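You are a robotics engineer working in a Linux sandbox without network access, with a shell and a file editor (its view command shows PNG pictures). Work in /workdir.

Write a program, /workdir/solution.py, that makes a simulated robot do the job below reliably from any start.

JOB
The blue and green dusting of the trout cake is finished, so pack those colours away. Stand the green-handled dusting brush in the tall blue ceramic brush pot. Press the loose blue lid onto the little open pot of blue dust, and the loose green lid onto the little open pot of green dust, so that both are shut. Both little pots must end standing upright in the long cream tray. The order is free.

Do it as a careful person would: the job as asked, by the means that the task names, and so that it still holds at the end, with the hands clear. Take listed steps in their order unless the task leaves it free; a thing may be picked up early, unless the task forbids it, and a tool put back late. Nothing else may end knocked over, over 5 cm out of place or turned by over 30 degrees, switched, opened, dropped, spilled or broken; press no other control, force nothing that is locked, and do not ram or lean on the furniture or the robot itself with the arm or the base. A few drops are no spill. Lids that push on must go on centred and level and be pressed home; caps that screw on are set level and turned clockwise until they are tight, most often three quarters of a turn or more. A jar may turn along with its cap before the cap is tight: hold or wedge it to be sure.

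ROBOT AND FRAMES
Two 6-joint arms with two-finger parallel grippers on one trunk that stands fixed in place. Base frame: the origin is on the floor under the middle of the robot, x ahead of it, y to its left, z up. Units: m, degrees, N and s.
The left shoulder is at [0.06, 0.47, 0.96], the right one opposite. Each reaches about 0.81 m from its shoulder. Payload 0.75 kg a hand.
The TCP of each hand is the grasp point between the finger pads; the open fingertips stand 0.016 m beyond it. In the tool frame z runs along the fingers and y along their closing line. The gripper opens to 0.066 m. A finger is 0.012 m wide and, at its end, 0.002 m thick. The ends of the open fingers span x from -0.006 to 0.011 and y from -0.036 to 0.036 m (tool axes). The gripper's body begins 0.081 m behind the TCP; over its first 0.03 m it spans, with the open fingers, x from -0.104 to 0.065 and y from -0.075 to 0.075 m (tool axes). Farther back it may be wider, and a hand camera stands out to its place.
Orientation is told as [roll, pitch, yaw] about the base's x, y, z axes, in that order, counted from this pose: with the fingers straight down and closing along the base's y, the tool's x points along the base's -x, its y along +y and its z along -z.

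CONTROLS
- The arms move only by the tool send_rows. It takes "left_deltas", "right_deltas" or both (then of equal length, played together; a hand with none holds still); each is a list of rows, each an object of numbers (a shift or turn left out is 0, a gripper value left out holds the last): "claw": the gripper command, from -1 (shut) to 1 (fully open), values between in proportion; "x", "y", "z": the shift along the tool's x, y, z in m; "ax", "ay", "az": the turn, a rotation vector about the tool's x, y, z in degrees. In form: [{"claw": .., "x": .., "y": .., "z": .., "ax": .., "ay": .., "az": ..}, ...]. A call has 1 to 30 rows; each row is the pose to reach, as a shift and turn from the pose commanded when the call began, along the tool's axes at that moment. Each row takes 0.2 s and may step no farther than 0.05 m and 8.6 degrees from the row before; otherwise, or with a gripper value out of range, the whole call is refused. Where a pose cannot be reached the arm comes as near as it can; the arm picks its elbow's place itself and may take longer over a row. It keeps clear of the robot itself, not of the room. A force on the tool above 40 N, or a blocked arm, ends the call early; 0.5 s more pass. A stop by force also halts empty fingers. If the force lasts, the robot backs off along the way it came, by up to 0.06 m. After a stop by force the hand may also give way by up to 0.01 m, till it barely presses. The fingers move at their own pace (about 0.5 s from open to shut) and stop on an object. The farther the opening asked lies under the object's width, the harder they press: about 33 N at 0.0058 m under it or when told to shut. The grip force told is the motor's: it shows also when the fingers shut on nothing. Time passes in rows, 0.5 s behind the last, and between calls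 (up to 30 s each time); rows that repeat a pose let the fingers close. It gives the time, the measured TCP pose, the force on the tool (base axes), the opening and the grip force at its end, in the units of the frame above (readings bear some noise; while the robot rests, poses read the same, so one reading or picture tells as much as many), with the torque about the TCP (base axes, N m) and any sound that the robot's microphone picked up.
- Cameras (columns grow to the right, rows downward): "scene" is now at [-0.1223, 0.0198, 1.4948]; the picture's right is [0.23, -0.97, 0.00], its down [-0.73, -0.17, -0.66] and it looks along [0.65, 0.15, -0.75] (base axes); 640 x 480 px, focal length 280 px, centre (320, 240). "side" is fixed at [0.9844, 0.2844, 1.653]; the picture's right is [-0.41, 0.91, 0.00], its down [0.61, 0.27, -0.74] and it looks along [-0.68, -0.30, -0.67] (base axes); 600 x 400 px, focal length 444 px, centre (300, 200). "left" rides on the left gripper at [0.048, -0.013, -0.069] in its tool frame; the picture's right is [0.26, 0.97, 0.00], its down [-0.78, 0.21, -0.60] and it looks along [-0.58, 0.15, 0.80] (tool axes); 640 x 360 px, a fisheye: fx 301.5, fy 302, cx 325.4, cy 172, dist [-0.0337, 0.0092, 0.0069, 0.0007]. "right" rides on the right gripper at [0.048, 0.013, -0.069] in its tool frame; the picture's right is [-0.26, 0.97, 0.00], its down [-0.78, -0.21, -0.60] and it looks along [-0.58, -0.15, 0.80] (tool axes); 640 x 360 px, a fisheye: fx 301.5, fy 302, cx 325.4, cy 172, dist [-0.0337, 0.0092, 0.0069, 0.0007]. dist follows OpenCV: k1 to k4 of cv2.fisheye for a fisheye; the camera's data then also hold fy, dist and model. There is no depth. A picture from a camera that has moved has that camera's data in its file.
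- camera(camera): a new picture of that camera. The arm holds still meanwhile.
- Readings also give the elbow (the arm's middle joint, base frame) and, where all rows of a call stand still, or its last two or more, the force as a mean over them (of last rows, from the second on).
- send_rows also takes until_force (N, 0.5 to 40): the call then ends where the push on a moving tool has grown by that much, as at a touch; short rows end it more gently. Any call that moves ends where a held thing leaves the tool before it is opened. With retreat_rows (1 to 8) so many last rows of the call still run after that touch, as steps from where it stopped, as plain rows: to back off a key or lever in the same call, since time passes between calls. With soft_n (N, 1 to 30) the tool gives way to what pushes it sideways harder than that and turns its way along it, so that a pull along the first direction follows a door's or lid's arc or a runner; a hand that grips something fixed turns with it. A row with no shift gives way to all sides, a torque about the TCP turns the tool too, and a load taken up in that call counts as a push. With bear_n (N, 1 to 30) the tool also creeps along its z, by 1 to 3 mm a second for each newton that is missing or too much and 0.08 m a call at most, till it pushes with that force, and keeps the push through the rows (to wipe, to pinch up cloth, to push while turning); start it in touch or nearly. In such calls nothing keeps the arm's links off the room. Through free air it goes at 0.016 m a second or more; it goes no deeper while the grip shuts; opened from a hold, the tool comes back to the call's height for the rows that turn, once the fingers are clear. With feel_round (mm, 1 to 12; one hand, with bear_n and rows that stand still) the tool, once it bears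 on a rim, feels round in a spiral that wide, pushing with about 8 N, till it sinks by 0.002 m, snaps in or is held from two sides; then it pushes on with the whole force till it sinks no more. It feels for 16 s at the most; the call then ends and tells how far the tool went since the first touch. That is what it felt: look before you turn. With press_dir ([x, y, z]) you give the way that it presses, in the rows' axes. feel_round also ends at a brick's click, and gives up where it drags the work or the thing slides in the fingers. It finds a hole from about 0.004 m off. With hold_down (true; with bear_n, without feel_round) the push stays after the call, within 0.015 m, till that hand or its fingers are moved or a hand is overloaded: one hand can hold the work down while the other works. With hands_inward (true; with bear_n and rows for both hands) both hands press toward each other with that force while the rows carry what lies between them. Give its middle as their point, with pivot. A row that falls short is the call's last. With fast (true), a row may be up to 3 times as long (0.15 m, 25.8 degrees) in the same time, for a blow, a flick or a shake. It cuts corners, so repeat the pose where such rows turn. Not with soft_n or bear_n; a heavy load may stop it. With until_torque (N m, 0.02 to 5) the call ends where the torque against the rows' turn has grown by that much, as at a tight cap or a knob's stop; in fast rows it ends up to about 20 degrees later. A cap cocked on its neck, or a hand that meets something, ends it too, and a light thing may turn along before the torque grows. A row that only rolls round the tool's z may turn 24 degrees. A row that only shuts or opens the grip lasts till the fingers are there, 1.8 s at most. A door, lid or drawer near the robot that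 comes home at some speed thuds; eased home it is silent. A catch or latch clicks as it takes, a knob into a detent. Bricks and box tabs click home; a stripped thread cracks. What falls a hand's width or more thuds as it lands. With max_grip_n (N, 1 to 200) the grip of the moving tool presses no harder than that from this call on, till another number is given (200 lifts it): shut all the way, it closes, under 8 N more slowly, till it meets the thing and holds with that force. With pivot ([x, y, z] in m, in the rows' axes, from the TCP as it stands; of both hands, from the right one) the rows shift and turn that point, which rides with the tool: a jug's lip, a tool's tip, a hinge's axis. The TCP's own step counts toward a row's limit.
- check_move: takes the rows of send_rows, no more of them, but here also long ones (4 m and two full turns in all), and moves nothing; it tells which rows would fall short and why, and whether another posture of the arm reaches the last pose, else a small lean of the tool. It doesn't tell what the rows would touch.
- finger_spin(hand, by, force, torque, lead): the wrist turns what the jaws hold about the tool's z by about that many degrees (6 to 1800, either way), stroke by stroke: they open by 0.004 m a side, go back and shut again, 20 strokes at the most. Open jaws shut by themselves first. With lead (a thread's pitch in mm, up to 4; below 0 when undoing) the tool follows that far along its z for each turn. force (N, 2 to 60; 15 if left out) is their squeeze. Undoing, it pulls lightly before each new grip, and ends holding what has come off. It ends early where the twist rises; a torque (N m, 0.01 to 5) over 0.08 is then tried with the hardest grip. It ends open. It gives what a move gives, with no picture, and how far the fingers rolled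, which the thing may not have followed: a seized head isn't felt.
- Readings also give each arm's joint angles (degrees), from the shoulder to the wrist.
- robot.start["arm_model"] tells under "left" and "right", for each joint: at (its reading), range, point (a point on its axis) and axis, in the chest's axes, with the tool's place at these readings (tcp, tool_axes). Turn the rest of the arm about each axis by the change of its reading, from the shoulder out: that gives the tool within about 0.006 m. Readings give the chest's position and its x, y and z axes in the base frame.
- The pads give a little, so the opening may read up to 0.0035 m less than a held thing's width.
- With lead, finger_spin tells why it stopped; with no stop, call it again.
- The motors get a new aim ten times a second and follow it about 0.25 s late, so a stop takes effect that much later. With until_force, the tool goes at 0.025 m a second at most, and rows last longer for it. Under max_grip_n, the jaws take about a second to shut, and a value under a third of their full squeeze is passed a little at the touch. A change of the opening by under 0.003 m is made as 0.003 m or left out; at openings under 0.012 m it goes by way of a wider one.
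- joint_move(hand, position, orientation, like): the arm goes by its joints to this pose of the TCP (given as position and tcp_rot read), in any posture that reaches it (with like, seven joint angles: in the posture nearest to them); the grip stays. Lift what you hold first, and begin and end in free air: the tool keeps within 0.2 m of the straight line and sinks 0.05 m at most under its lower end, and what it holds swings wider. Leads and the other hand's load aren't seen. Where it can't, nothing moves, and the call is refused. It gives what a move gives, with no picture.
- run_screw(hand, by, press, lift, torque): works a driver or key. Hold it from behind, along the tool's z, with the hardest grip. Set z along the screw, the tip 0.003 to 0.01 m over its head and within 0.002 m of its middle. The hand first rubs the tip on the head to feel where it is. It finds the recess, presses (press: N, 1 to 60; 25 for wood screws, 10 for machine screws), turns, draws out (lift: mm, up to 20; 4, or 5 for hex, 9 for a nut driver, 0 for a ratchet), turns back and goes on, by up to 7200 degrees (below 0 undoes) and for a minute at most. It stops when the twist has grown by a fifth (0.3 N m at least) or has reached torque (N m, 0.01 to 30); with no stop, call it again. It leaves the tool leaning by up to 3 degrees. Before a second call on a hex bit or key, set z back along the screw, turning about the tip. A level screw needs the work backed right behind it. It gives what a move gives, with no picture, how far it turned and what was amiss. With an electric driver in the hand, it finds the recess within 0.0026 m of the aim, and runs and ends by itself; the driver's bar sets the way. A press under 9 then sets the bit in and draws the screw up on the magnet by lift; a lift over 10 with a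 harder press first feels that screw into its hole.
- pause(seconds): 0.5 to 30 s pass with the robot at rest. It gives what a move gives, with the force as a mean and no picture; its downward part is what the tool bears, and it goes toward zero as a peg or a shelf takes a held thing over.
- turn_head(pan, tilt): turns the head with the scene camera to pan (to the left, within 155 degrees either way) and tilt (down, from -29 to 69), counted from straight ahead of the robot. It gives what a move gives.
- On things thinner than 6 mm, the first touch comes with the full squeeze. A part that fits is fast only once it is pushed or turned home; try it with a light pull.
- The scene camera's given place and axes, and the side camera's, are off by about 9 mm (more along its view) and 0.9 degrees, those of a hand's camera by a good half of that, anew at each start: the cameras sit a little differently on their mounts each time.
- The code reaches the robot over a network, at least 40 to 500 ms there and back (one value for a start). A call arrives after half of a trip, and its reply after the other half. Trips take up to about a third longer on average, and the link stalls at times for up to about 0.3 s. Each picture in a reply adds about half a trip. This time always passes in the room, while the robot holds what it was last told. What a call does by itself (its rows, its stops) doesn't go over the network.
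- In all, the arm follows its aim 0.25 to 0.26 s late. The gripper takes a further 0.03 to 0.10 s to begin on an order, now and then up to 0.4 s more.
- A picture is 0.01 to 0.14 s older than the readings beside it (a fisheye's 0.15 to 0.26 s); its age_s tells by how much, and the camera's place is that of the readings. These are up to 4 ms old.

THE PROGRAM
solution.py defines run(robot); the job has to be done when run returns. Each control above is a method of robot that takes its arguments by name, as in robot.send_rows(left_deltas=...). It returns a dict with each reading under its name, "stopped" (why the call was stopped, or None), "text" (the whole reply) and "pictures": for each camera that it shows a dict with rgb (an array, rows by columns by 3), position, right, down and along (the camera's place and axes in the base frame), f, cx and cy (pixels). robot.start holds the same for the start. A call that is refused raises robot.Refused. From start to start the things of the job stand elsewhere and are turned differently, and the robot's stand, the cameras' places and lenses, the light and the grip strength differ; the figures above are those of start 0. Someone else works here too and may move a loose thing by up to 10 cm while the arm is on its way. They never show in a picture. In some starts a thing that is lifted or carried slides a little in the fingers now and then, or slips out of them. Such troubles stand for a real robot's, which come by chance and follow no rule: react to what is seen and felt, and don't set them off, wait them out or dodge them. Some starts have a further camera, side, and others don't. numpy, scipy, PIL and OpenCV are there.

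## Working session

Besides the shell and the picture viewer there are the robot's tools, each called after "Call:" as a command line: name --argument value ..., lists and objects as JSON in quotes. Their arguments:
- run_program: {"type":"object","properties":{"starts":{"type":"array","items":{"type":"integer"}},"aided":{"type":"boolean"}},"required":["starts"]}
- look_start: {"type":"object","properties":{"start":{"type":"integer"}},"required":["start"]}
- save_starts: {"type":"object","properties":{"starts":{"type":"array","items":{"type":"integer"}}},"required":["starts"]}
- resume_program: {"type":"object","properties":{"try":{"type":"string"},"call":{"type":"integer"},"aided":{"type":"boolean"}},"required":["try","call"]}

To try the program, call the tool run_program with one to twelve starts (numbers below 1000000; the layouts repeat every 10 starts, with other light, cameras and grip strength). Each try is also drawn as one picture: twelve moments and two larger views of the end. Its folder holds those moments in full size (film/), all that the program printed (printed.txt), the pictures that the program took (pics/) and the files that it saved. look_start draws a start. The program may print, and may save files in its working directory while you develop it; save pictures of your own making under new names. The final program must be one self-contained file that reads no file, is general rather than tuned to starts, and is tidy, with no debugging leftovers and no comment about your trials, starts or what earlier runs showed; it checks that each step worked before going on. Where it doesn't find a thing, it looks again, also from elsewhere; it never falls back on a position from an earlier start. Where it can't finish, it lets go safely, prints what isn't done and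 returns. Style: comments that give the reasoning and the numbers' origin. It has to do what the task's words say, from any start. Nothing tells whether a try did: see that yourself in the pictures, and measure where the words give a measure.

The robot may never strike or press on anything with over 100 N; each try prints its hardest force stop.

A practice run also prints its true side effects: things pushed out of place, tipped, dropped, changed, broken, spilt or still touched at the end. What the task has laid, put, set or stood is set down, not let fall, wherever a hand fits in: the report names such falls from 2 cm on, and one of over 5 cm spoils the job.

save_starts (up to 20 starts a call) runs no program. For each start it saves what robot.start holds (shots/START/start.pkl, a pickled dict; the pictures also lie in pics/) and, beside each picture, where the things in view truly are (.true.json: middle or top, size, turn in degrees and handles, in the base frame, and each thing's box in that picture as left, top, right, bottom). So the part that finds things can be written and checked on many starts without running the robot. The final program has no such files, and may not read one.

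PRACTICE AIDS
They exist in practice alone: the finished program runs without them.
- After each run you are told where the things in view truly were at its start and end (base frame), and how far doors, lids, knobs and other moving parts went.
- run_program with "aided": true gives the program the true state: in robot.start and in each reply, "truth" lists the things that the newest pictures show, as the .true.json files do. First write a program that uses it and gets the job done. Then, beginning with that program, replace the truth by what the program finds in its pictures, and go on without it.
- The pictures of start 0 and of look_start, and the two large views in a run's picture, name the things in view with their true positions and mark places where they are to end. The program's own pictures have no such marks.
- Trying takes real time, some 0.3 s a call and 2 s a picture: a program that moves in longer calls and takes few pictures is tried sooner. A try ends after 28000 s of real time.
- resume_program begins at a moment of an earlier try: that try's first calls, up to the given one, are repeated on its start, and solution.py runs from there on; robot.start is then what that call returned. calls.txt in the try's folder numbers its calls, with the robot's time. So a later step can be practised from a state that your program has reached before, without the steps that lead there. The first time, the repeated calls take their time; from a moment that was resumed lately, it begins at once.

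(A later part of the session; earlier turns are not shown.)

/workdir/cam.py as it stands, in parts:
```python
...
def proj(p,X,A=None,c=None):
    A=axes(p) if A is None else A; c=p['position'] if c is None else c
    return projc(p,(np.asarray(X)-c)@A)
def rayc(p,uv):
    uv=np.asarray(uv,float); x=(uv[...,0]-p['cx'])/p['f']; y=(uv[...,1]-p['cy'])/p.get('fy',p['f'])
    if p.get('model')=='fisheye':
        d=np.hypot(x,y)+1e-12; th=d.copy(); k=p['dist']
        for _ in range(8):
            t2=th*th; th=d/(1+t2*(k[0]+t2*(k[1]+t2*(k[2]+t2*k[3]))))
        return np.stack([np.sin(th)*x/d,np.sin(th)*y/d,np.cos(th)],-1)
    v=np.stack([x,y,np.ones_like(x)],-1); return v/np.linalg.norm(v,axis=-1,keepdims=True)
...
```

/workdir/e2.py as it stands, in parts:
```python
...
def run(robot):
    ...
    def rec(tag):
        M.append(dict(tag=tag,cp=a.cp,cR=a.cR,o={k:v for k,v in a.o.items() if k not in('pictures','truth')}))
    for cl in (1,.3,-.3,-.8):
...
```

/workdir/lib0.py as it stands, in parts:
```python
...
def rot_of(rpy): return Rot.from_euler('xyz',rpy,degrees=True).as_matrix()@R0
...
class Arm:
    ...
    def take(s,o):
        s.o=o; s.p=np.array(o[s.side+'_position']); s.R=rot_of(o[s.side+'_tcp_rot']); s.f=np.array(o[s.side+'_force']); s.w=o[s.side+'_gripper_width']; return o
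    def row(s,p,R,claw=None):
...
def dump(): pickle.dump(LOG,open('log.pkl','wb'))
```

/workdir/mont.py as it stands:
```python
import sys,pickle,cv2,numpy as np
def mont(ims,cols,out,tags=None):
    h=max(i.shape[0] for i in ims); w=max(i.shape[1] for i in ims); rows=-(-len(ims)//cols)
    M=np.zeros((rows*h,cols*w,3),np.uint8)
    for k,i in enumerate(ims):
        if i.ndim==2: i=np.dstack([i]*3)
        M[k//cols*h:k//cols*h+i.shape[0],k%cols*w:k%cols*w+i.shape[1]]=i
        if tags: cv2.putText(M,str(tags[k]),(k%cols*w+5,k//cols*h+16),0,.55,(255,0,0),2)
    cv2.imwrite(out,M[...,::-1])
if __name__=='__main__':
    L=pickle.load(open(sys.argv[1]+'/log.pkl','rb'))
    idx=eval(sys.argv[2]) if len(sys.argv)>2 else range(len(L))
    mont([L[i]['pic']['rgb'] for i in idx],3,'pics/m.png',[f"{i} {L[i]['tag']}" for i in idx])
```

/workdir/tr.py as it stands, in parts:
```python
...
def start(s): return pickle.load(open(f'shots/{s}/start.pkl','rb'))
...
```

Call:
run_program --starts '[0,2,4]' --aided true

```text
start 0: the program ran to its end; ended at 97 s after 110 calls; force stops 0; side effects: none; picture: runs/004_start0/film.png
truly, at the start (base frame, m): dusting brush middle [0.377, 0.164, 0.906], turned 2.0 degrees; brush pot middle [0.38, 0.027, 0.952], turned 89.0 degrees; blue dust pot middle [0.619, 0.192, 0.962], turned 56.0 degrees; pot tray top [0.512, 0.162, 0.902], turned -84.0 degrees; green dust pot middle [0.582, 0.278, 0.962], turned 30.0 degrees; pink dust pot middle [0.401, -0.248, 0.914], turned 109.0 degrees; green pot lid middle [0.531, 0.311, 0.95], turned 89.0 degrees; pot tray middle [0.512, 0.162, 0.906], turned -84.0 degrees; work sheet middle [0.481, -0.224, 0.9], its own corners [[0.638, -0.415, 0.9], [0.614, -0.015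, 0.9], [0.324, -0.033, 0.899], [0.348, -0.432, 0.9]], 100% lying open; trout cake middle [0.618, 0.427, 0.987], turned 114.0 degrees; wooden turntable middle [0.583, 0.45, 0.926], turned to -0.0 degrees (shut 0.0, open 360.0); mixing dish middle [0.536, -0.209, 0.907], turned 89.0 degrees; blue pot lid middle [0.641, 0.24, 0.95], turned 89.0 degrees; cake board middle [0.63, 0.429, 0.941], turned 114.0 degrees
truly, at the end (base frame, m): dusting brush middle [0.377, 0.164, 0.906], turned 2.0 degrees; brush pot middle [0.38, 0.027, 0.952], turned 89.0 degrees; blue dust pot middle [0.619, 0.192, 0.962], turned 56.0 degrees; pot tray top [0.512, 0.162, 0.902], turned -84.0 degrees; green dust pot middle [0.582, 0.278, 0.962], turned 30.0 degrees; green pot lid middle [0.531, 0.311, 0.95], turned 89.0 degrees; pot tray middle [0.512, 0.162, 0.906], turned -84.0 degrees; blue pot lid middle [0.641, 0.24, 0.95], turned 89.0 degrees; trout cake middle [0.618, 0.427, 0.987], turned 114.0 degrees; wooden turntable middle [0.583, 0.45, 0.926], turned to -0.0 degrees (shut 0.0, open 360.0); pink dust pot middle [0.401, -0.248, 0.914], turned 109.0 degrees; cake board middle [0.63, 0.429, 0.941], turned 114.0 degrees; flat brush middle [0.463, -0.074, 0.903], turned -85.0 degrees; work sheet middle [0.481, -0.224, 0.9], its own corners [[0.638, -0.415, 0.9], [0.614, -0.015, 0.9], [0.324, -0.033, 0.899], [0.348, -0.432, 0.9]], 100% lying open; pink pot lid middle [0.447, -0.123, 0.902], turned 89.0 degrees; mixing dish middle [0.536, -0.209, 0.907], turned 89.0 degrees
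truly, parts that move: wooden turntable turns from 0 (shut) to 360 (open) degrees: -0 at the start, -0 to -0 on the way, -0 at the end

start 2: the program ran to its end; ended at 101 s after 110 calls; force stops 0; side effects: none; picture: runs/004_start2/film.png
truly, at the start (base frame, m): dusting brush middle [0.323, -0.557, 0.907], turned -2.0 degrees; brush pot middle [0.316, -0.694, 0.953], turned 85.0 degrees; blue dust pot middle [0.566, -0.547, 0.962], turned 52.0 degrees; pot tray top [0.549, -0.624, 0.903], turned 110.0 degrees; green dust pot middle [0.536, -0.458, 0.962], turned 26.0 degrees; teal pot lid middle [0.392, 0.378, 0.928], turned 85.0 degrees; teal dust pot middle [0.392, 0.378, 0.914], turned 85.0 degrees; white pot lid middle [0.386, 0.299, 0.928], turned 85.0 degrees; white dust pot middle [0.386, 0.299, 0.914], turned 85.0 degrees; green pot lid middle [0.488, -0.422, 0.951], turned 85.0 degrees; trout cake middle [0.582, -0.312, 0.988], turned 110.0 degrees; yellow pot lid middle [0.379, 0.219, 0.928], turned 85.0 degrees; yellow dust pot middle [0.379, 0.219, 0.914], turned 85.0 degrees; ramekin middle [0.578, 0.444, 0.923], turned 85.0 degrees; wooden turntable middle [0.549, -0.286, 0.927], turned to -0.0 degrees (shut 0.0, open 360.0); cake board middle [0.594, -0.311, 0.942], turned 110.0 degrees
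truly, at the end (base frame, m): dusting brush middle [0.323, -0.557, 0.907], turned -2.0 degrees; brush pot middle [0.316, -0.694, 0.953], turned 85.0 degrees; blue dust pot middle [0.566, -0.547, 0.962], turned 52.0 degrees; pot tray top [0.549, -0.624, 0.903], turned 110.0 degrees; green dust pot middle [0.536, -0.458, 0.962], turned 26.0 degrees; green pot lid middle [0.488, -0.422, 0.951], turned 85.0 degrees; blue pot lid middle [0.591, -0.501, 0.951], turned 85.0 degrees; teal pot lid middle [0.392, 0.378, 0.928], turned 85.0 degrees; teal dust pot middle [0.392, 0.378, 0.914], turned 85.0 degrees; white pot lid middle [0.386, 0.299, 0.928], turned 85.0 degrees; pot tray middle [0.549, -0.624, 0.907], turned 110.0 degrees; trout cake middle [0.582, -0.312, 0.988], turned 110.0 degrees; white dust pot middle [0.386, 0.299, 0.914], turned 85.0 degrees; cake board middle [0.594, -0.311, 0.942], turned 110.0 degrees; wooden turntable middle [0.549, -0.286, 0.927], turned to -0.0 degrees (shut 0.0, open 360.0); yellow pot lid middle [0.379, 0.219, 0.928], turned 85.0 degrees
truly, parts that move: wooden turntable turns from 0 (shut) to 360 (open) degrees: -0 at the start, -0 to -0 on the way, -0 at the end

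start 4: the program ran to its end; ended at 109 s after 110 calls; force stops 0; side effects: none; picture: runs/004_start4/film.png
truly, at the start (base frame, m): dusting brush middle [0.325, 0.21, 0.917], turned 6.0 degrees; brush pot middle [0.336, 0.073, 0.962], turned 93.0 degrees; blue dust pot middle [0.564, 0.252, 0.972], turned 60.0 degrees; pot tray top [0.515, 0.155, 0.913], turned -161.0 degrees; green dust pot middle [0.522, 0.336, 0.972], turned 34.0 degrees; green pot lid middle [0.47, 0.365, 0.961], turned 93.0 degrees; pink dust pot middle [0.374, -0.201, 0.925], turned 113.0 degrees; blue pot lid middle [0.583, 0.301, 0.961], turned 93.0 degrees; trout cake middle [0.549, 0.487, 0.998], turned 118.0 degrees; pot tray middle [0.515, 0.155, 0.917], turned -161.0 degrees; wooden turntable middle [0.512, 0.508, 0.937], turned to -0.0 degrees (shut 0.0, open 360.0); cake board middle [0.561, 0.489, 0.952], turned 118.0 degrees; work sheet middle [0.453, -0.171, 0.91], its own corners [[0.621, -0.352, 0.911], [0.572, 0.045, 0.911], [0.285, 0.009, 0.91], [0.334, -0.388, 0.91]], 100% lying open; flat brush middle [0.426, -0.023, 0.914], turned -81.0 degrees; mixing dish middle [0.507, -0.153, 0.917], turned 93.0 degrees
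truly, at the end (base frame, m): dusting brush middle [0.325, 0.21, 0.917], turned 6.0 degrees; brush pot middle [0.336, 0.073, 0.962], turned 93.0 degrees; blue dust pot middle [0.564, 0.252, 0.972], turned 60.0 degrees; pot tray top [0.515, 0.155, 0.913], turned -161.0 degrees; green dust pot middle [0.522, 0.336, 0.972], turned 34.0 degrees; green pot lid middle [0.47, 0.365, 0.961], turned 93.0 degrees; blue pot lid middle [0.583, 0.301, 0.961], turned 93.0 degrees; trout cake middle [0.549, 0.487, 0.998], turned 118.0 degrees; pot tray middle [0.515, 0.155, 0.917], turned -161.0 degrees; cake board middle [0.561, 0.489, 0.952], turned 118.0 degrees; wooden turntable middle [0.512, 0.508, 0.937], turned to -0.0 degrees (shut 0.0, open 360.0); pink dust pot middle [0.374, -0.201, 0.925], turned 113.0 degrees; flat brush middle [0.426, -0.023, 0.914], turned -81.0 degrees; work sheet middle [0.453, -0.171, 0.91], its own corners [[0.621, -0.352, 0.911], [0.572, 0.045, 0.911], [0.285, 0.009, 0.91], [0.334, -0.388, 0.91]], 100% lying open; pink pot lid middle [0.413, -0.073, 0.913], turned 93.0 degrees; mixing dish middle [0.507, -0.153, 0.917], turned 93.0 degrees
truly, parts that move: wooden turntable turns from 0 (shut) to 360 (open) degrees: -0 at the start, -0 to -0 on the way, -0 at the end
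```

```bash
cd /workdir; cat > kin.py <<'E'
import numpy as np
from scipy.spatial.transform import Rotation as Rot
IDX=[0,1,3,4,5,6]
class Kin:
    def __init__(s,m,chest=(0,0,.96)):
        s.q0=np.radians(m['at'])[IDX]; s.pt=np.array(m['point'])[IDX]+chest; a=np.array(m['axis'])[IDX]; s.ax=a/np.linalg.norm(a,axis=1,keepdims=True)
        s.p=np.array(m['tcp'])+chest; s.R=Rot.from_matrix(np.array(m['tool_axes']).T).as_matrix()
    def fk(s,q):
        R=np.eye(3); t=np.zeros(3); P=[];A=[]
        for pt,ax,Q in zip(s.pt,s.ax,Rot.from_rotvec(s.ax*(q-s.q0)[:,None]).as_matrix()):
            P.append(R@pt+t); A.append(R@ax); t=t+R@(pt-Q@pt); R=R@Q
        p=R@s.p+t; A=np.array(A)
        return p,R@s.R,np.c_[np.cross(A,p-np.array(P)),A].T
    def ik(s,p,R,q):
        q=q.copy()
        for _ in range(30):
            p1,R1,J=s.fk(q); e=np.r_[p-p1,Rot.from_matrix(R@R1.T).as_rotvec()]
            if np.abs(e).max()<1e-7: break
            q+=np.linalg.solve(J.T@J+1e-7*np.eye(6),J.T@e)
        return q
E
python3 - <<'E'
import pickle,numpy as np
from kin import *; from lib0 import rot_of
np.set_printoptions(precision=3,suppress=True,linewidth=200)
for s,side in ((0,'left'),(2,'right'),(4,'left')):
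    M=pickle.load(open(f'runs/004_start{s}/moves.pkl','rb')); k=Kin(pickle.load(open(f'runs/004_start{s}/model.pkl','rb'))[side])
    D=[];TT=[];Q=[];E=[];G=[]
    for m in M:
        o=m['o']; q=np.radians(o[side+'_joint angles'])[IDX]; p,R,J=k.fk(q)
        pr=np.array(o[side+'_position']);Rr=rot_of(o[side+'_tcp_rot'])
        E.append(np.r_[(p-pr)*1e3,Rot.from_matrix(R@Rr.T).as_rotvec(degrees=True)])
        q=k.ik(pr,Rr,q); qc=k.ik(m['cp'],m['cR'],q); D.append(qc-q); TT.append(J.T@np.r_[o.get(side+'_mean force',o[side+'_force']),o[side+'_moment']]); Q.append(q)
        w=pr-.2*Rr[:,2]; el=np.array(o[side+'_elbow'])
        G.append([J[2]+np.cross(J[3:].T,x-pr)[:,2] for x in (pr-.1*Rr[:,2],w,el,pr-.1*Rr[:,2]+.1*Rr[:,0])])
    D=np.array(D);TT=np.array(TT);Q=np.array(Q);G=np.array(G)
    print('fk err',np.mean(E,0),np.std(E,0))
    for j in range(6):
        cols=[TT[:,j]]+([G[:,0,j],G[:,3,j]-G[:,0,j]] if j>0 else [])+([G[:,1,j]] if j in(1,2) else [])+([G[:,2,j]] if j==1 else [])+[np.ones(len(D))]
        A=np.array(cols).T; c=np.linalg.lstsq(A,D[:,j],rcond=1e-3)[0]
        print(j,'K',round(-1/c[0],1),c[1:],'res deg',np.degrees(np.std(A@c-D[:,j])).round(3),'tau range',TT[:,j].min().round(2),TT[:,j].max().round(2),'D',np.degrees([D[:,j].min(),D[:,j].max()]))
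    if s==0:
        for i in range(4,20): print(M[i]['tag'],np.degrees(Q[i]-Q[i-1]).round(1),np.degrees(D[i]).round(2),TT[i].round(2))
E
```

```text
fk err [ 0.064 -0.066 -0.089  0.006 -0.006 -0.007] [0.219 0.229 0.263 0.038 0.056 0.055]
0 K 733.5 [-0.] res deg 0.159 tau range -0.67 1.53 D [-0.286  0.45 ]
1 K -193.7 [-0.011  0.109  0.151 -0.149  0.008] res deg 0.676 tau range -2.35 3.28 D [-2.45   0.074]
2 K 622.1 [0.024 0.01  0.008 0.001] res deg 0.227 tau range -6.16 6.05 D [-1.334  0.275]
3 K -511.4 [ 0.148 -0.002  0.002] res deg 0.169 tau range -0.52 0.72 D [-0.667  0.461]
4 K -970.1 [ 0.041 -0.094  0.008] res deg 0.272 tau range -4.86 4.66 D [-0.729  0.565]
5 K 20.8 [-0. -0.  0.] res deg 0.195 tau range -0.08 0.07 D [-0.434  0.583]
pose [ -2.8  -1.   -4.4   6.8 -10.4 -18.8] [-0.04 -2.18 -0.79  0.19 -0.43 -0.17] [ 0.31  3.28  2.04 -0.09  0.37  0.04]
pose [ 0.4  8.5 -4.4  0.  -2.3 -5.8] [ 0.12 -0.26 -0.9   0.13  0.27 -0.05] [ 0.27  2.29  5.61 -0.11  4.2  -0.01]
pose [ 3.1  0.   2.7 -3.2  0.3  7.6] [ 0.21 -0.94 -0.02  0.03  0.11  0.17] [-0.28 -1.84 -3.08  0.04 -2.22 -0.04]
pose [ 15.3 -21.7  38.8 -20.1 -31.2  51.7] [ 0.45 -1.89 -0.12 -0.67 -0.09  0.58] [ 0.57 -0.22 -4.69 -0.29 -2.87  0.03]
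pose [ 8.3 -2.7 -1.2 -6.   7.1 12. ] [ 0.3  -1.71 -0.85 -0.44  0.26  0.21] [-0.06  3.05  2.46  0.58 -0.04  0.03]
pose [-29.9  -4.8   1.7  30.5  -1.6 -64.4] [-0.1   0.03 -1.05  0.21  0.4  -0.04] [ 0.43  1.37  4.22 -0.16  2.25 -0.01]
pose [ 26.8  -1.3   4.2 -31.7  -2.9  63.3] [ 0.28  0.   -0.57 -0.38  0.37  0.24] [-0.41 -0.56  0.29 -0.05  0.17 -0.02]
pose [-15.7  26.  -43.9  20.2  30.1 -33. ] [-0.24 -0.09 -1.    0.4   0.33 -0.26] [0.02 2.21 5.16 0.08 3.53 0.07]
small [-0.1  0.   1.6  0.1 -0.9 -0.1] [-0.08 -1.25  0.1   0.29 -0.3  -0.03] [ 0.13 -2.13 -3.83 -0.15 -2.18  0.02]
small [ 0.   0.8 -0.9 -0.  -0.1 -0. ] [-0.12  0.   -1.26  0.34 -0.   -0.07] [-0.17  2.12  5.57 -0.01  4.47  0.  ]
small [ 0.7  0.1 -0.1 -0.   0.1  0.6] [ 0.02 -0.76 -0.98  0.14  0.41  0.12] [-0.29  2.14  3.77  0.09  2.16 -0.07]
small [ 0.4  0.8 -1.7 -0.   0.4  0.4] [ 0.06 -0.16 -0.95  0.05  0.32  0.18] [-0.5   2.63  6.05  0.07  4.23 -0.04]
small [ 0.  -0.   0.3 -0.   0.   0.1] [-0.2  -0.85  0.    0.14 -0.28 -0.04] [ 0.32 -2.35 -3.29  0.07 -1.67  0.01]
small [-0.7  0.1 -0.   0.   0.  -0.5] [-0.19 -0.98 -0.62  0.27  0.34 -0.26] [ 0.19  0.07 -0.37 -0.01 -0.66  0.04]
pose [ -2.3  -3.5  14.8   4.3  -9.9 -15.8] [-0.07 -2.03 -0.31  0.08 -0.12 -0.26] [ 0.22 -1.05 -5.76  0.08 -4.06  0.06]
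pose [  4.  -25.5  39.8  -6.4 -35.   12.6] [ 0.19 -1.77  0.13 -0.2  -0.73  0.51] [-0.37 -0.11 -4.16 -0.2  -2.26  0.03]
fk err [ 0.058  0.008 -0.053 -0.003  0.008 -0.002] [0.168 0.224 0.227 0.043 0.056 0.049]
0 K 188.5 [0.001] res deg 0.277 tau range -0.77 0.65 D [-0.595  0.826]
1 K -353.0 [-0.681 -0.105  0.311  0.203 -0.134] res deg 0.672 tau range -2.06 3.23 D [-2.262  0.561]
2 K 568.4 [-0.102  0.093  0.185  0.008] res deg 0.311 tau range -5.89 5.73 D [-1.476  0.692]
3 K 4208.9 [ 0.171 -0.027 -0.001] res deg 0.22 tau range -0.55 0.5 D [-0.778  0.456]
4 K -932.5 [ 0.1   -0.154  0.013] res deg 0.308 tau range -4.69 4.1 D [-0.96   0.642]
5 K 38.6 [-0.     0.     0.001] res deg 0.382 tau range -0.1 0.06 D [-0.793  1.076]
fk err [-0.035 -0.07  -0.    -0.021 -0.003  0.009] [0.198 0.218 0.34  0.039 0.057 0.05 ]
0 K 220.2 [0.001] res deg 0.166 tau range -0.84 0.84 D [-0.409  0.492]
1 K -286.2 [-0.676 -0.151  0.534 -0.052 -0.071] res deg 0.61 tau range -2.24 3.05 D [-2.003  0.362]
2 K 623.2 [-0.053  0.092 -0.015 -0.036] res deg 0.246 tau range -5.47 6.26 D [-1.727  0.411]
3 K -166.4 [ 0.188 -0.007  0.001] res deg 0.131 tau range -0.54 0.55 D [-0.658  0.536]
4 K -1524.8 [ 0.057 -0.115  0.01 ] res deg 0.294 tau range -4.1 4.1 D [-0.603  0.747]
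5 K 14.0 [ 0. -0.  0.] res deg 0.269 tau range -0.06 0.09 D [-0.614  0.585]
```

```bash
cd /workdir; python3 -c "import matplotlib; print(matplotlib.__version__)"; cat > plot.py <<'E'
import numpy as np,cv2
def scat(x,y,c=None,title='',size=(420,300),lim=None):
    W,H=size; im=np.full((H,W,3),255,np.uint8); x=np.asarray(x,float);y=np.asarray(y,float)
    x0,x1,y0,y1=lim or (x.min(),x.max()+1e-9,y.min(),y.max()+1e-9)
    fx=lambda v:int(50+(v-x0)/(x1-x0)*(W-65)); fy=lambda v:int(H-25-(v-y0)/(y1-y0)*(H-50))
    for v in np.linspace(x0,x1,5): cv2.line(im,(fx(v),fy(y0)),(fx(v),fy(y1)),(220,)*3); cv2.putText(im,'%.3g'%v,(fx(v)-15,H-8),0,.38,(0,0,0))
    for v in np.linspace(y0,y1,5): cv2.line(im,(fx(x0),fy(v)),(fx(x1),fy(v)),(220,)*3); cv2.putText(im,'%.3g'%v,(2,fy(v)),0,.38,(0,0,0))
    C=[(220,0,0),(0,0,230),(0,160,0),(0,0,0),(200,0,200),(0,180,180),(230,140,0)]
    for i in range(len(x)): cv2.circle(im,(fx(x[i]),fy(y[i])),2,C[int(c[i])%7 if c is not None else 0],-1)
    cv2.putText(im,title,(60,14),0,.45,(0,0,0)); return im
E
python3 - <<'E'
import pickle,numpy as np
from kin import *; from lib0 import rot_of; from plot import *; from mont import mont
np.set_printoptions(precision=3,suppress=True,linewidth=200)
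ims=[]
for s,side in ((0,'left'),(2,'right'),(4,'left')):
    M=pickle.load(open(f'runs/004_start{s}/moves.pkl','rb')); k=Kin(pickle.load(open(f'runs/004_start{s}/model.pkl','rb'))[side])
    D=[];Q=[];G=[];JJ=[];F=[]
    for m in M[3:]:
        o=m['o']; q=np.radians(o[side+'_joint angles'])[IDX]; p,R,J=k.fk(q)
        pr=np.array(o[side+'_position']);Rr=rot_of(o[side+'_tcp_rot'])
        q=k.ik(pr,Rr,q); qc=k.ik(m['cp'],m['cR'],q); D.append(qc-q); Q.append(q); JJ.append(J); F.append(np.r_[o.get(side+'_mean force',o[side+'_force']),o[side+'_moment']])
        G.append(J[2]+np.cross(J[3:].T,-.13*Rr[:,2])[:,2])
    D=np.array(D);Q=np.array(Q);G=np.array(G); dq=np.degrees(np.diff(Q,axis=0))
    for j in (0,1,2,4):
        ims.append(scat(G[1:,j] if j else dq[:,j],np.degrees(D[1:,j]),np.where(abs(dq[:,j])<.15,3,(dq[:,j]>0)+4*(abs(dq[:,j])<3)),f's{s} j{j}'))
mont(ims,4,'pics/m.png')
E
```

```text
Traceback (most recent call last):
  File "<string>", line 1, in <module>
    import matplotlib; print(matplotlib.__version__)
    ^^^^^^^^^^^^^^^^^
ModuleNotFoundError: No module named 'matplotlib'
```

View /workdir/pics/m.png

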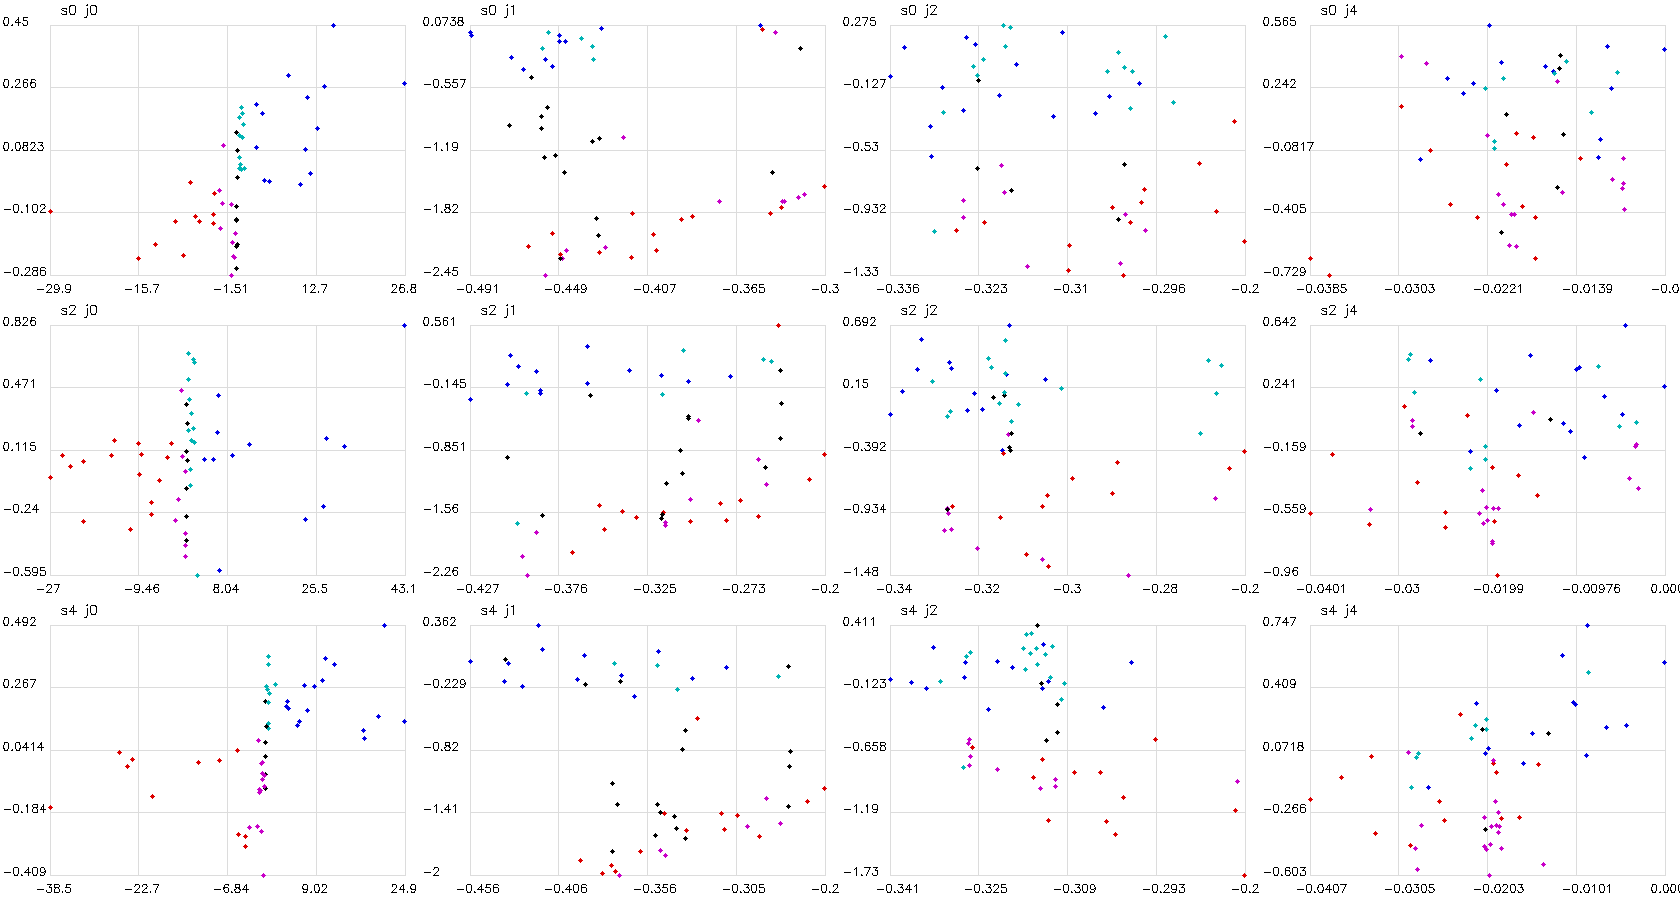

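```bash
cd /workdir; cat > fing.py <<'E'
import pickle,numpy as np,cv2
from scipy.optimize import least_squares
from scipy.ndimage import map_coordinates
from cam import *; from mont import mont; from tr import *
np.set_printoptions(precision=3,suppress=True,linewidth=200)
def nominal(side):
    s=1 if side=='left' else -1
    A=np.array([[.256*s,.9667,0],[-.7757,.2054*s,-.5967],[-.5769,.1527*s,.8024]]).T
    return Rot.from_matrix(A).as_matrix(),np.array([.0474,-.01285*s,-.0688])
def mount(side,m):
    A,c=nominal(side); return Rot.from_rotvec(np.radians(m[3:])).as_matrix()@A,c+m[:3]*1e-3
def segs(g,w):
    x1,x2,z1,z2,x0,y0,y1,xo,yo,t=np.asarray(g)*1e-3
    out=[]
    for s in(-1,1):
        f=lambda x,y,z:np.array([x,s*(y+w/2),z])
        out+=[(f(x1,y1,z1),f(x0,y0,-.04),np.linspace(.04,1,24)),(f(x1,y1,z1),f(x2,y1,z2),np.linspace(.2,.8,7)),(f(x2,y1+t,z2),f(xo,yo,-.015),np.linspace(.08,1,16))]
    return out
def samples(p,side,m,g,w):
    A,c=mount(side,m); X=np.concatenate([a+(b-a)*t[:,None] for a,b,t in segs(g,w)]); X2=np.concatenate([a+(b-a)*(t[:,None]+.01) for a,b,t in segs(g,w)])
    uv=proj(p,X,A,c); d=proj(p,X2,A,c)-uv; n=np.c_[d[:,1],-d[:,0]]; n/=np.linalg.norm(n,axis=1,keepdims=True)
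    sg=np.r_[[1]*24,[-1]*23,[-1]*24,[1]*23]
    return uv,n*sg[:,None]
def edges(I,uv,n,r):
    t=np.arange(-r-1,r+1.01,.25); P=uv[:,None]+n[:,None]*t[None,:,None]
    v=map_coordinates(I,[P[...,1],P[...,0]],order=1,mode='nearest'); d=v[:,8:]-v[:,:-8]; k=d.argmax(1); tt=t[4:-4]
    wgt=np.clip(d-.5*d.max(1,keepdims=True),0,None)*(abs(tt-tt[k][:,None])<2)
    o=(wgt*tt).sum(1)/(wgt.sum(1)+1e-9)
    return uv+n*o[:,None],d.max(1)
if __name__=='__main__':
    sets={}
    for s in range(20):
        d=start(s)
        for side in('left','right'):
            if abs(d[side+'_position'][1])<.45: sets[s,side]=[(d['pictures'][side],d[side+'_gripper_width'])]
    for s,side in((0,'left'),(2,'right'),(4,'left')):
        L=pickle.load(open(f'runs/004_start{s}/log.pkl','rb')); sets[s,side]+=[(l['pic'],l['w']) for l in L[:8]]
    g=np.array([-6,4.5,16,16,-6,0,0,17,14,2.]); keys=list(sets); M={}
    # start from hand-picked points
    p=sets[0,'left'][0][0]; pts=[(0,(230.7,103.3)),(0,(136.7,313)),(1,(230.7,103.3)),(1,(231.3,80)),(2,(226,79)),(2,(86.7,101.3)),(3,(407.3,148)),(3,(432.7,346.7)),(4,(407.3,148)),(4,(418,126)),(5,(423,128)),(5,(536.7,206.7))]
    def r0(x):
        gg=g.copy(); gg[[1,4,7,8]]=x[3:]; A,c=mount('left',np.r_[x[:3],0,0,0]); S=segs(gg,.0661); r=[]
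        for k,uv in pts:
            n=np.cross(S[k][0]-c,S[k][1]-c); r.append(300*(A@rayc(p,uv))@n/np.linalg.norm(n))
        return r
    x=least_squares(r0,np.r_[0,0,0,g[[1,4,7,8]]]); print(x.x,x.fun); g[[1,4,7,8]]=x.x[3:]
    gray=lambda p,s:cv2.GaussianBlur(p['rgb'].astype(np.float32).mean(2),(0,0),s)
    for k in keys:
        p,w=sets[k][0]; I=np.minimum(gray(p,1.5),100); best=(-1e9,)
        A,c=nominal(k[1]); X=np.concatenate([a+(b-a)*t[:,None] for a,b,t in segs(g,w)]); _,n=samples(p,k[1],np.zeros(6),g,w)
        D=np.stack(np.meshgrid(*[np.arange(-12,12.1,1)]*3),-1).reshape(-1,3); uv=proj(p,X[None]-D[:,None]*1e-3,A,c)
        f=lambda P:map_coordinates(I,[P[...,1],P[...,0]],order=1,mode='nearest')
        M[k]=np.r_[D[(f(uv+2*n)-f(uv-2*n)).sum(1).argmax()],0,0,0]
    for r in(5,3,2):
        obs={k:[] for k in keys}
        for k in keys:
            for p,w in sets[k]:
                uv,n=samples(p,k[1],M[k],g,w); e,st=edges(gray(p,.6),uv,n,r); obs[k].append((e,n,(st>25)*1.))
        def res(x):
            out=[(x[:10]-g0)/sg]
            for i,k in enumerate(keys):
                m=x[10+6*i:16+6*i]; out.append(m/[3,3,3,.35,.35,.35]*.7)
                for (p,w),(e,n,ok) in zip(sets[k],obs[k]):
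                    rr=((samples(p,k[1],m,x[:10],w)[0]-e)*n).sum(1)*ok/.4; out.append(rr/(1+rr*rr)**.25)
            return np.concatenate(out)
        g0=np.array([-6,4.5,16,16,-6,0,0,17,14,2.]); sg=np.array([3,3,1,1,5,1,1,10,10,.5])
        s=least_squares(res,np.concatenate([g]+[M[k] for k in keys]),max_nfev=8); g=s.x[:10]
        for i,k in enumerate(keys): M[k]=s.x[10+6*i:16+6*i]
        print(g,np.sqrt(np.mean(s.fun**2))*.4)
    for k in keys: print(k,M[k])
    print(np.mean(list(M.values()),0),np.std(list(M.values()),0)); pickle.dump((g,M),open('mounts.pkl','wb'))
    ims=[]
    for k,i in(((0,'left'),1),((0,'left'),3),((2,'right'),2),((2,'right'),4)):
        p,w=sets[k][i]; im=cv2.resize(p['rgb'],None,fx=2,fy=2); uv,n=samples(p,k[1],M[k],g,w)
        for u in uv: cv2.circle(im,tuple(np.round(u*2+.5).astype(int)),1,(255,0,0),-1)
        ims.append(im[100:550,250:1050]); print((((uv-obs[k][i][0])*n).sum(1)*obs[k][i][2]).round(1)[::2])
    mont(ims,2,'pics/m.png')
E
time python3 fing.py
```

```text
[ -5.421   2.62   -7.287   4.012 -15.247   2.543  42.778] [-2.529  5.857  4.351  2.122  0.092  0.002 -1.813  4.202  1.668  2.204  0.099 -0.002]
[ -2.39    8.209  21.358  21.164 -19.963   3.9     0.001  16.643  12.574  -0.493] 0.36546364173999496
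[ -2.109   8.112  16.381  16.313 -21.683   5.341   0.018  14.707  13.449   0.723] 0.2934924872832959
[ -1.972   7.976  15.968  15.971 -22.155   5.648  -0.004  14.371  14.655   1.592] 0.24693275416179655
(0, 'left') [-1.253  0.679 -9.311 -0.215 -0.026 -0.668]
(1, 'left') [ 5.829  1.52  -4.949 -0.149  0.468 -0.508]
(2, 'right') [  1.179  -0.484 -12.426   0.791   0.12   -0.068]
(3, 'left') [ 3.068  2.339  2.257 -0.007 -0.482 -0.5  ]
(4, 'left') [ 3.891 -4.578 -1.561 -1.816  0.223 -3.272]
(5, 'left') [-5.526  0.692  1.26   0.066 -0.393 -0.138]
(6, 'left') [ 1.988 -0.779 -0.676  0.009 -0.111 -0.826]
(7, 'left') [ 2.265 -0.016 -8.484 -0.497  0.265  0.246]
(8, 'right') [ 4.604 -0.21  -3.882 -0.124 -0.145 -0.356]
(9, 'left') [ 0.588  8.296 -4.09  -0.47  -0.291 -0.097]
(10, 'left') [-1.765 -4.521  1.442 -0.605 -0.138 -0.751]
(11, 'left') [-6.586  2.339  2.354  0.213  0.246 -0.26 ]
(12, 'right') [-2.202 -0.148  7.578  0.38  -0.326  0.22 ]
(13, 'left') [-3.384  1.679  4.482  0.48   0.117  0.051]
(14, 'left') [-4.731  6.829 10.094  0.168  0.066  1.651]
(15, 'left') [  6.685  -5.13  -10.733   0.193   0.758  -1.767]
(16, 'left') [ 0.649 -1.196  0.552 -0.16  -0.038 -0.502]
(17, 'left') [-3.887 -3.267 -3.195 -0.024 -0.182 -0.59 ]
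(18, 'right') [-5.949  4.409 10.692  1.226 -0.565  2.302]
(19, 'left') [ 1.583 -4.18   0.81  -0.37   0.008 -0.568]
[-0.148  0.214 -0.889 -0.046 -0.021 -0.32 ] [3.908 3.53  6.288 0.59  0.315 1.079]
[ 0.  -0.1 -0.1 -0.  -0.2  0.1 -0.1 -0.1 -0.3 -0.1 -0.1 -0.1  0.1  0.2  0.1  0.2 -0.3 -0.1  0.1  0.2 -0.   0.   0.1  0.4 -0.1 -0.1 -0.   0.   0.   0.  -0.   0.   0.1  0.2 -0.   0.1 -0.   0.   0.2
  0.2 -0.2  0.2  0.   0.1 -0.  -0.2  0.2]
[-0.  -0.1  0.2 -0.1 -0.2  0.1  0.2  0.   0.  -0.1 -0.1 -0.1 -0.6 -0.  -0.   1.8 -0.1 -0.2 -0.4 -0.3 -0.4 -0.3 -0.4 -0.5 -0.2 -0.  -0.4 -0.1 -0.1 -0.2 -0.3 -0.2 -0.1 -0.1 -0.  -0.2 -0.1 -0.1 -0.1
  0.3  0.2  0.2  0.2  0.1 -0.3  0.1  0.1]
[ 0.3  0.3  0.  -0.   0.2  0.1  0.1  0.1  0.1  0.1  0.1  0.2  0.3  0.1  0.1  0.1  0.   0.2 -0.1 -0.1  0.1  0.1  0.2  0.2 -0.1  0.   0.   0.2 -0.  -0.   0.1 -0.   0.1  0.1  0.2  0.1  0.   0.  -0.
 -0.  -1.6 -0.2 -0.2 -0.1 -0.1 -0.2 -0.2]
[ 0.3  0.1 -0.2 -0.1  0.3  0.   0.   0.4  0.  -0.   0.3  0.   0.2  0.1  0.1 -0.1  0.2  0.3  0.3  0.2  0.3  0.1 -0.1 -0.   0.  -0.3 -0.1 -0.   0.   0.1  0.2  0.4  0.5  0.3  0.5  0.3  0.2  0.4  0.4
  0.1 -0.1 -0.1 -0.2 -0.3 -0.3 -0.2 -0.3]
real	0m45.159s
user	0m49.140s
sys	0m0.326s
```

View /workdir/pics/m.png

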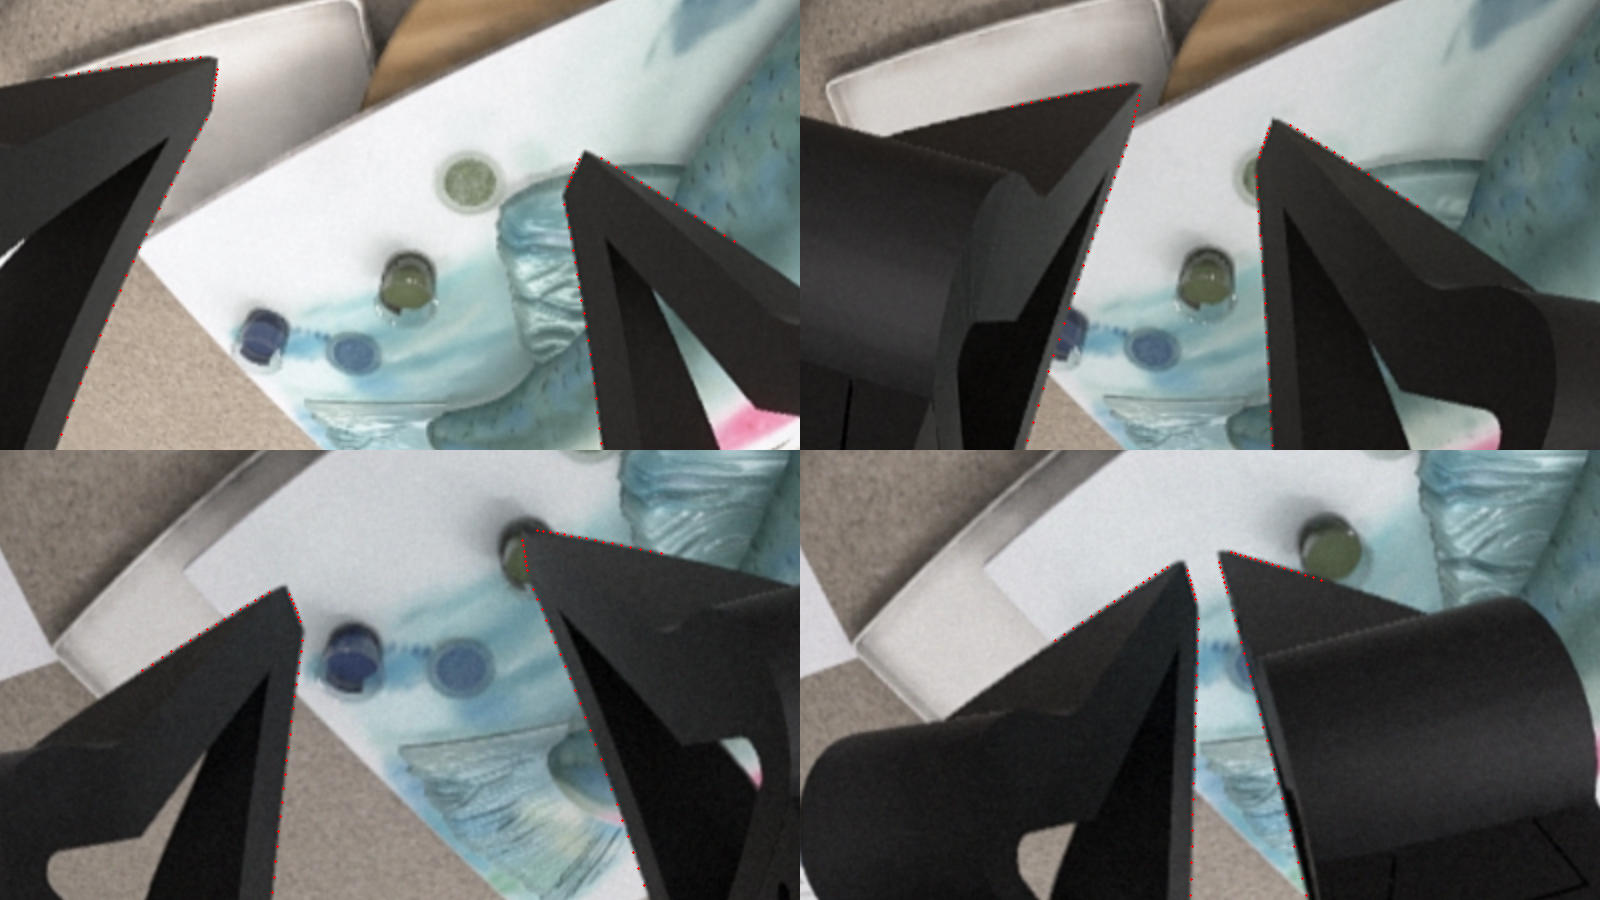

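```bash
cd /workdir; python3 - <<'E'
s=open('fing.py').read()
s=s.replace("print(x.x,x.fun); g[[1,4,7,8]]=x.x[3:]","g=np.array([-2,8,16,16,-22.2,5.6,0,14.4,14.7,1.6])").replace("for r in(5,3,2):","for r in(5,3,2,2):").replace("; print((((uv-obs","; ((((uv-obs")
open('fing.py','w').write(s)
E
python3 fing.py; python3 mont.py runs/004_start0 "range(4,16)"
```

```text
[ -2.358   7.574  16.32   16.247 -22.662   5.655  -0.005  13.805  15.66    1.929] 0.1923642237555708
[ -2.365   7.541  16.304  16.247 -22.646   5.643  -0.004  13.781  15.645   1.93 ] 0.16508914513757872
[ -2.361   7.543  16.307  16.249 -22.653   5.645  -0.006  13.782  15.65    1.93 ] 0.15988527677464362
[ -2.362   7.543  16.307  16.249 -22.652   5.644  -0.006  13.782  15.649   1.929] 0.15991003109486357
(0, 'left') [-1.73   0.786 -9.05  -0.185  0.051 -0.613]
(1, 'left') [ 4.678  4.341 -0.935 -0.008  0.301  0.522]
(2, 'right') [  0.705  -0.568 -12.126   0.768   0.192  -0.113]
(3, 'left') [ 2.682  2.533  2.601  0.043 -0.441 -0.398]
(4, 'left') [ 8.382 -0.715 -6.009 -0.289  0.037  0.096]
(5, 'left') [-5.996  0.811  1.489  0.103 -0.312 -0.072]
(6, 'left') [ 1.532 -0.584 -0.428  0.071 -0.011 -0.733]
(7, 'left') [ 1.822  0.137 -8.21  -0.451  0.332  0.315]
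(8, 'right') [ 4.222 -0.423 -3.559 -0.182 -0.105 -0.463]
(9, 'left') [ 0.12   8.406 -3.807 -0.432 -0.216 -0.051]
(10, 'left') [-2.168 -4.297  1.686 -0.529 -0.069 -0.634]
(11, 'left') [-7.075  2.462  2.565  0.262  0.337 -0.202]
(12, 'right') [-2.595 -0.359  7.871  0.297 -0.269  0.116]
(13, 'left') [-3.825  1.825  4.744  0.531  0.186  0.127]
(14, 'left') [-2.979  1.286  2.788 -0.396  0.103  0.056]
(15, 'left') [ 5.265 -0.331 -1.965 -0.158 -0.019 -0.091]
(16, 'left') [ 0.237 -0.945  0.805 -0.07   0.04  -0.384]
(17, 'left') [-4.31  -3.072 -2.948  0.044 -0.125 -0.495]
(18, 'right') [-1.03  -0.682 -2.63   0.609 -0.615  0.271]
(19, 'left') [ 1.261 -3.818  1.07  -0.253  0.044 -0.382]
[-0.04   0.34  -1.302 -0.011 -0.028 -0.156] [3.849 2.751 4.789 0.353 0.246 0.339]
```

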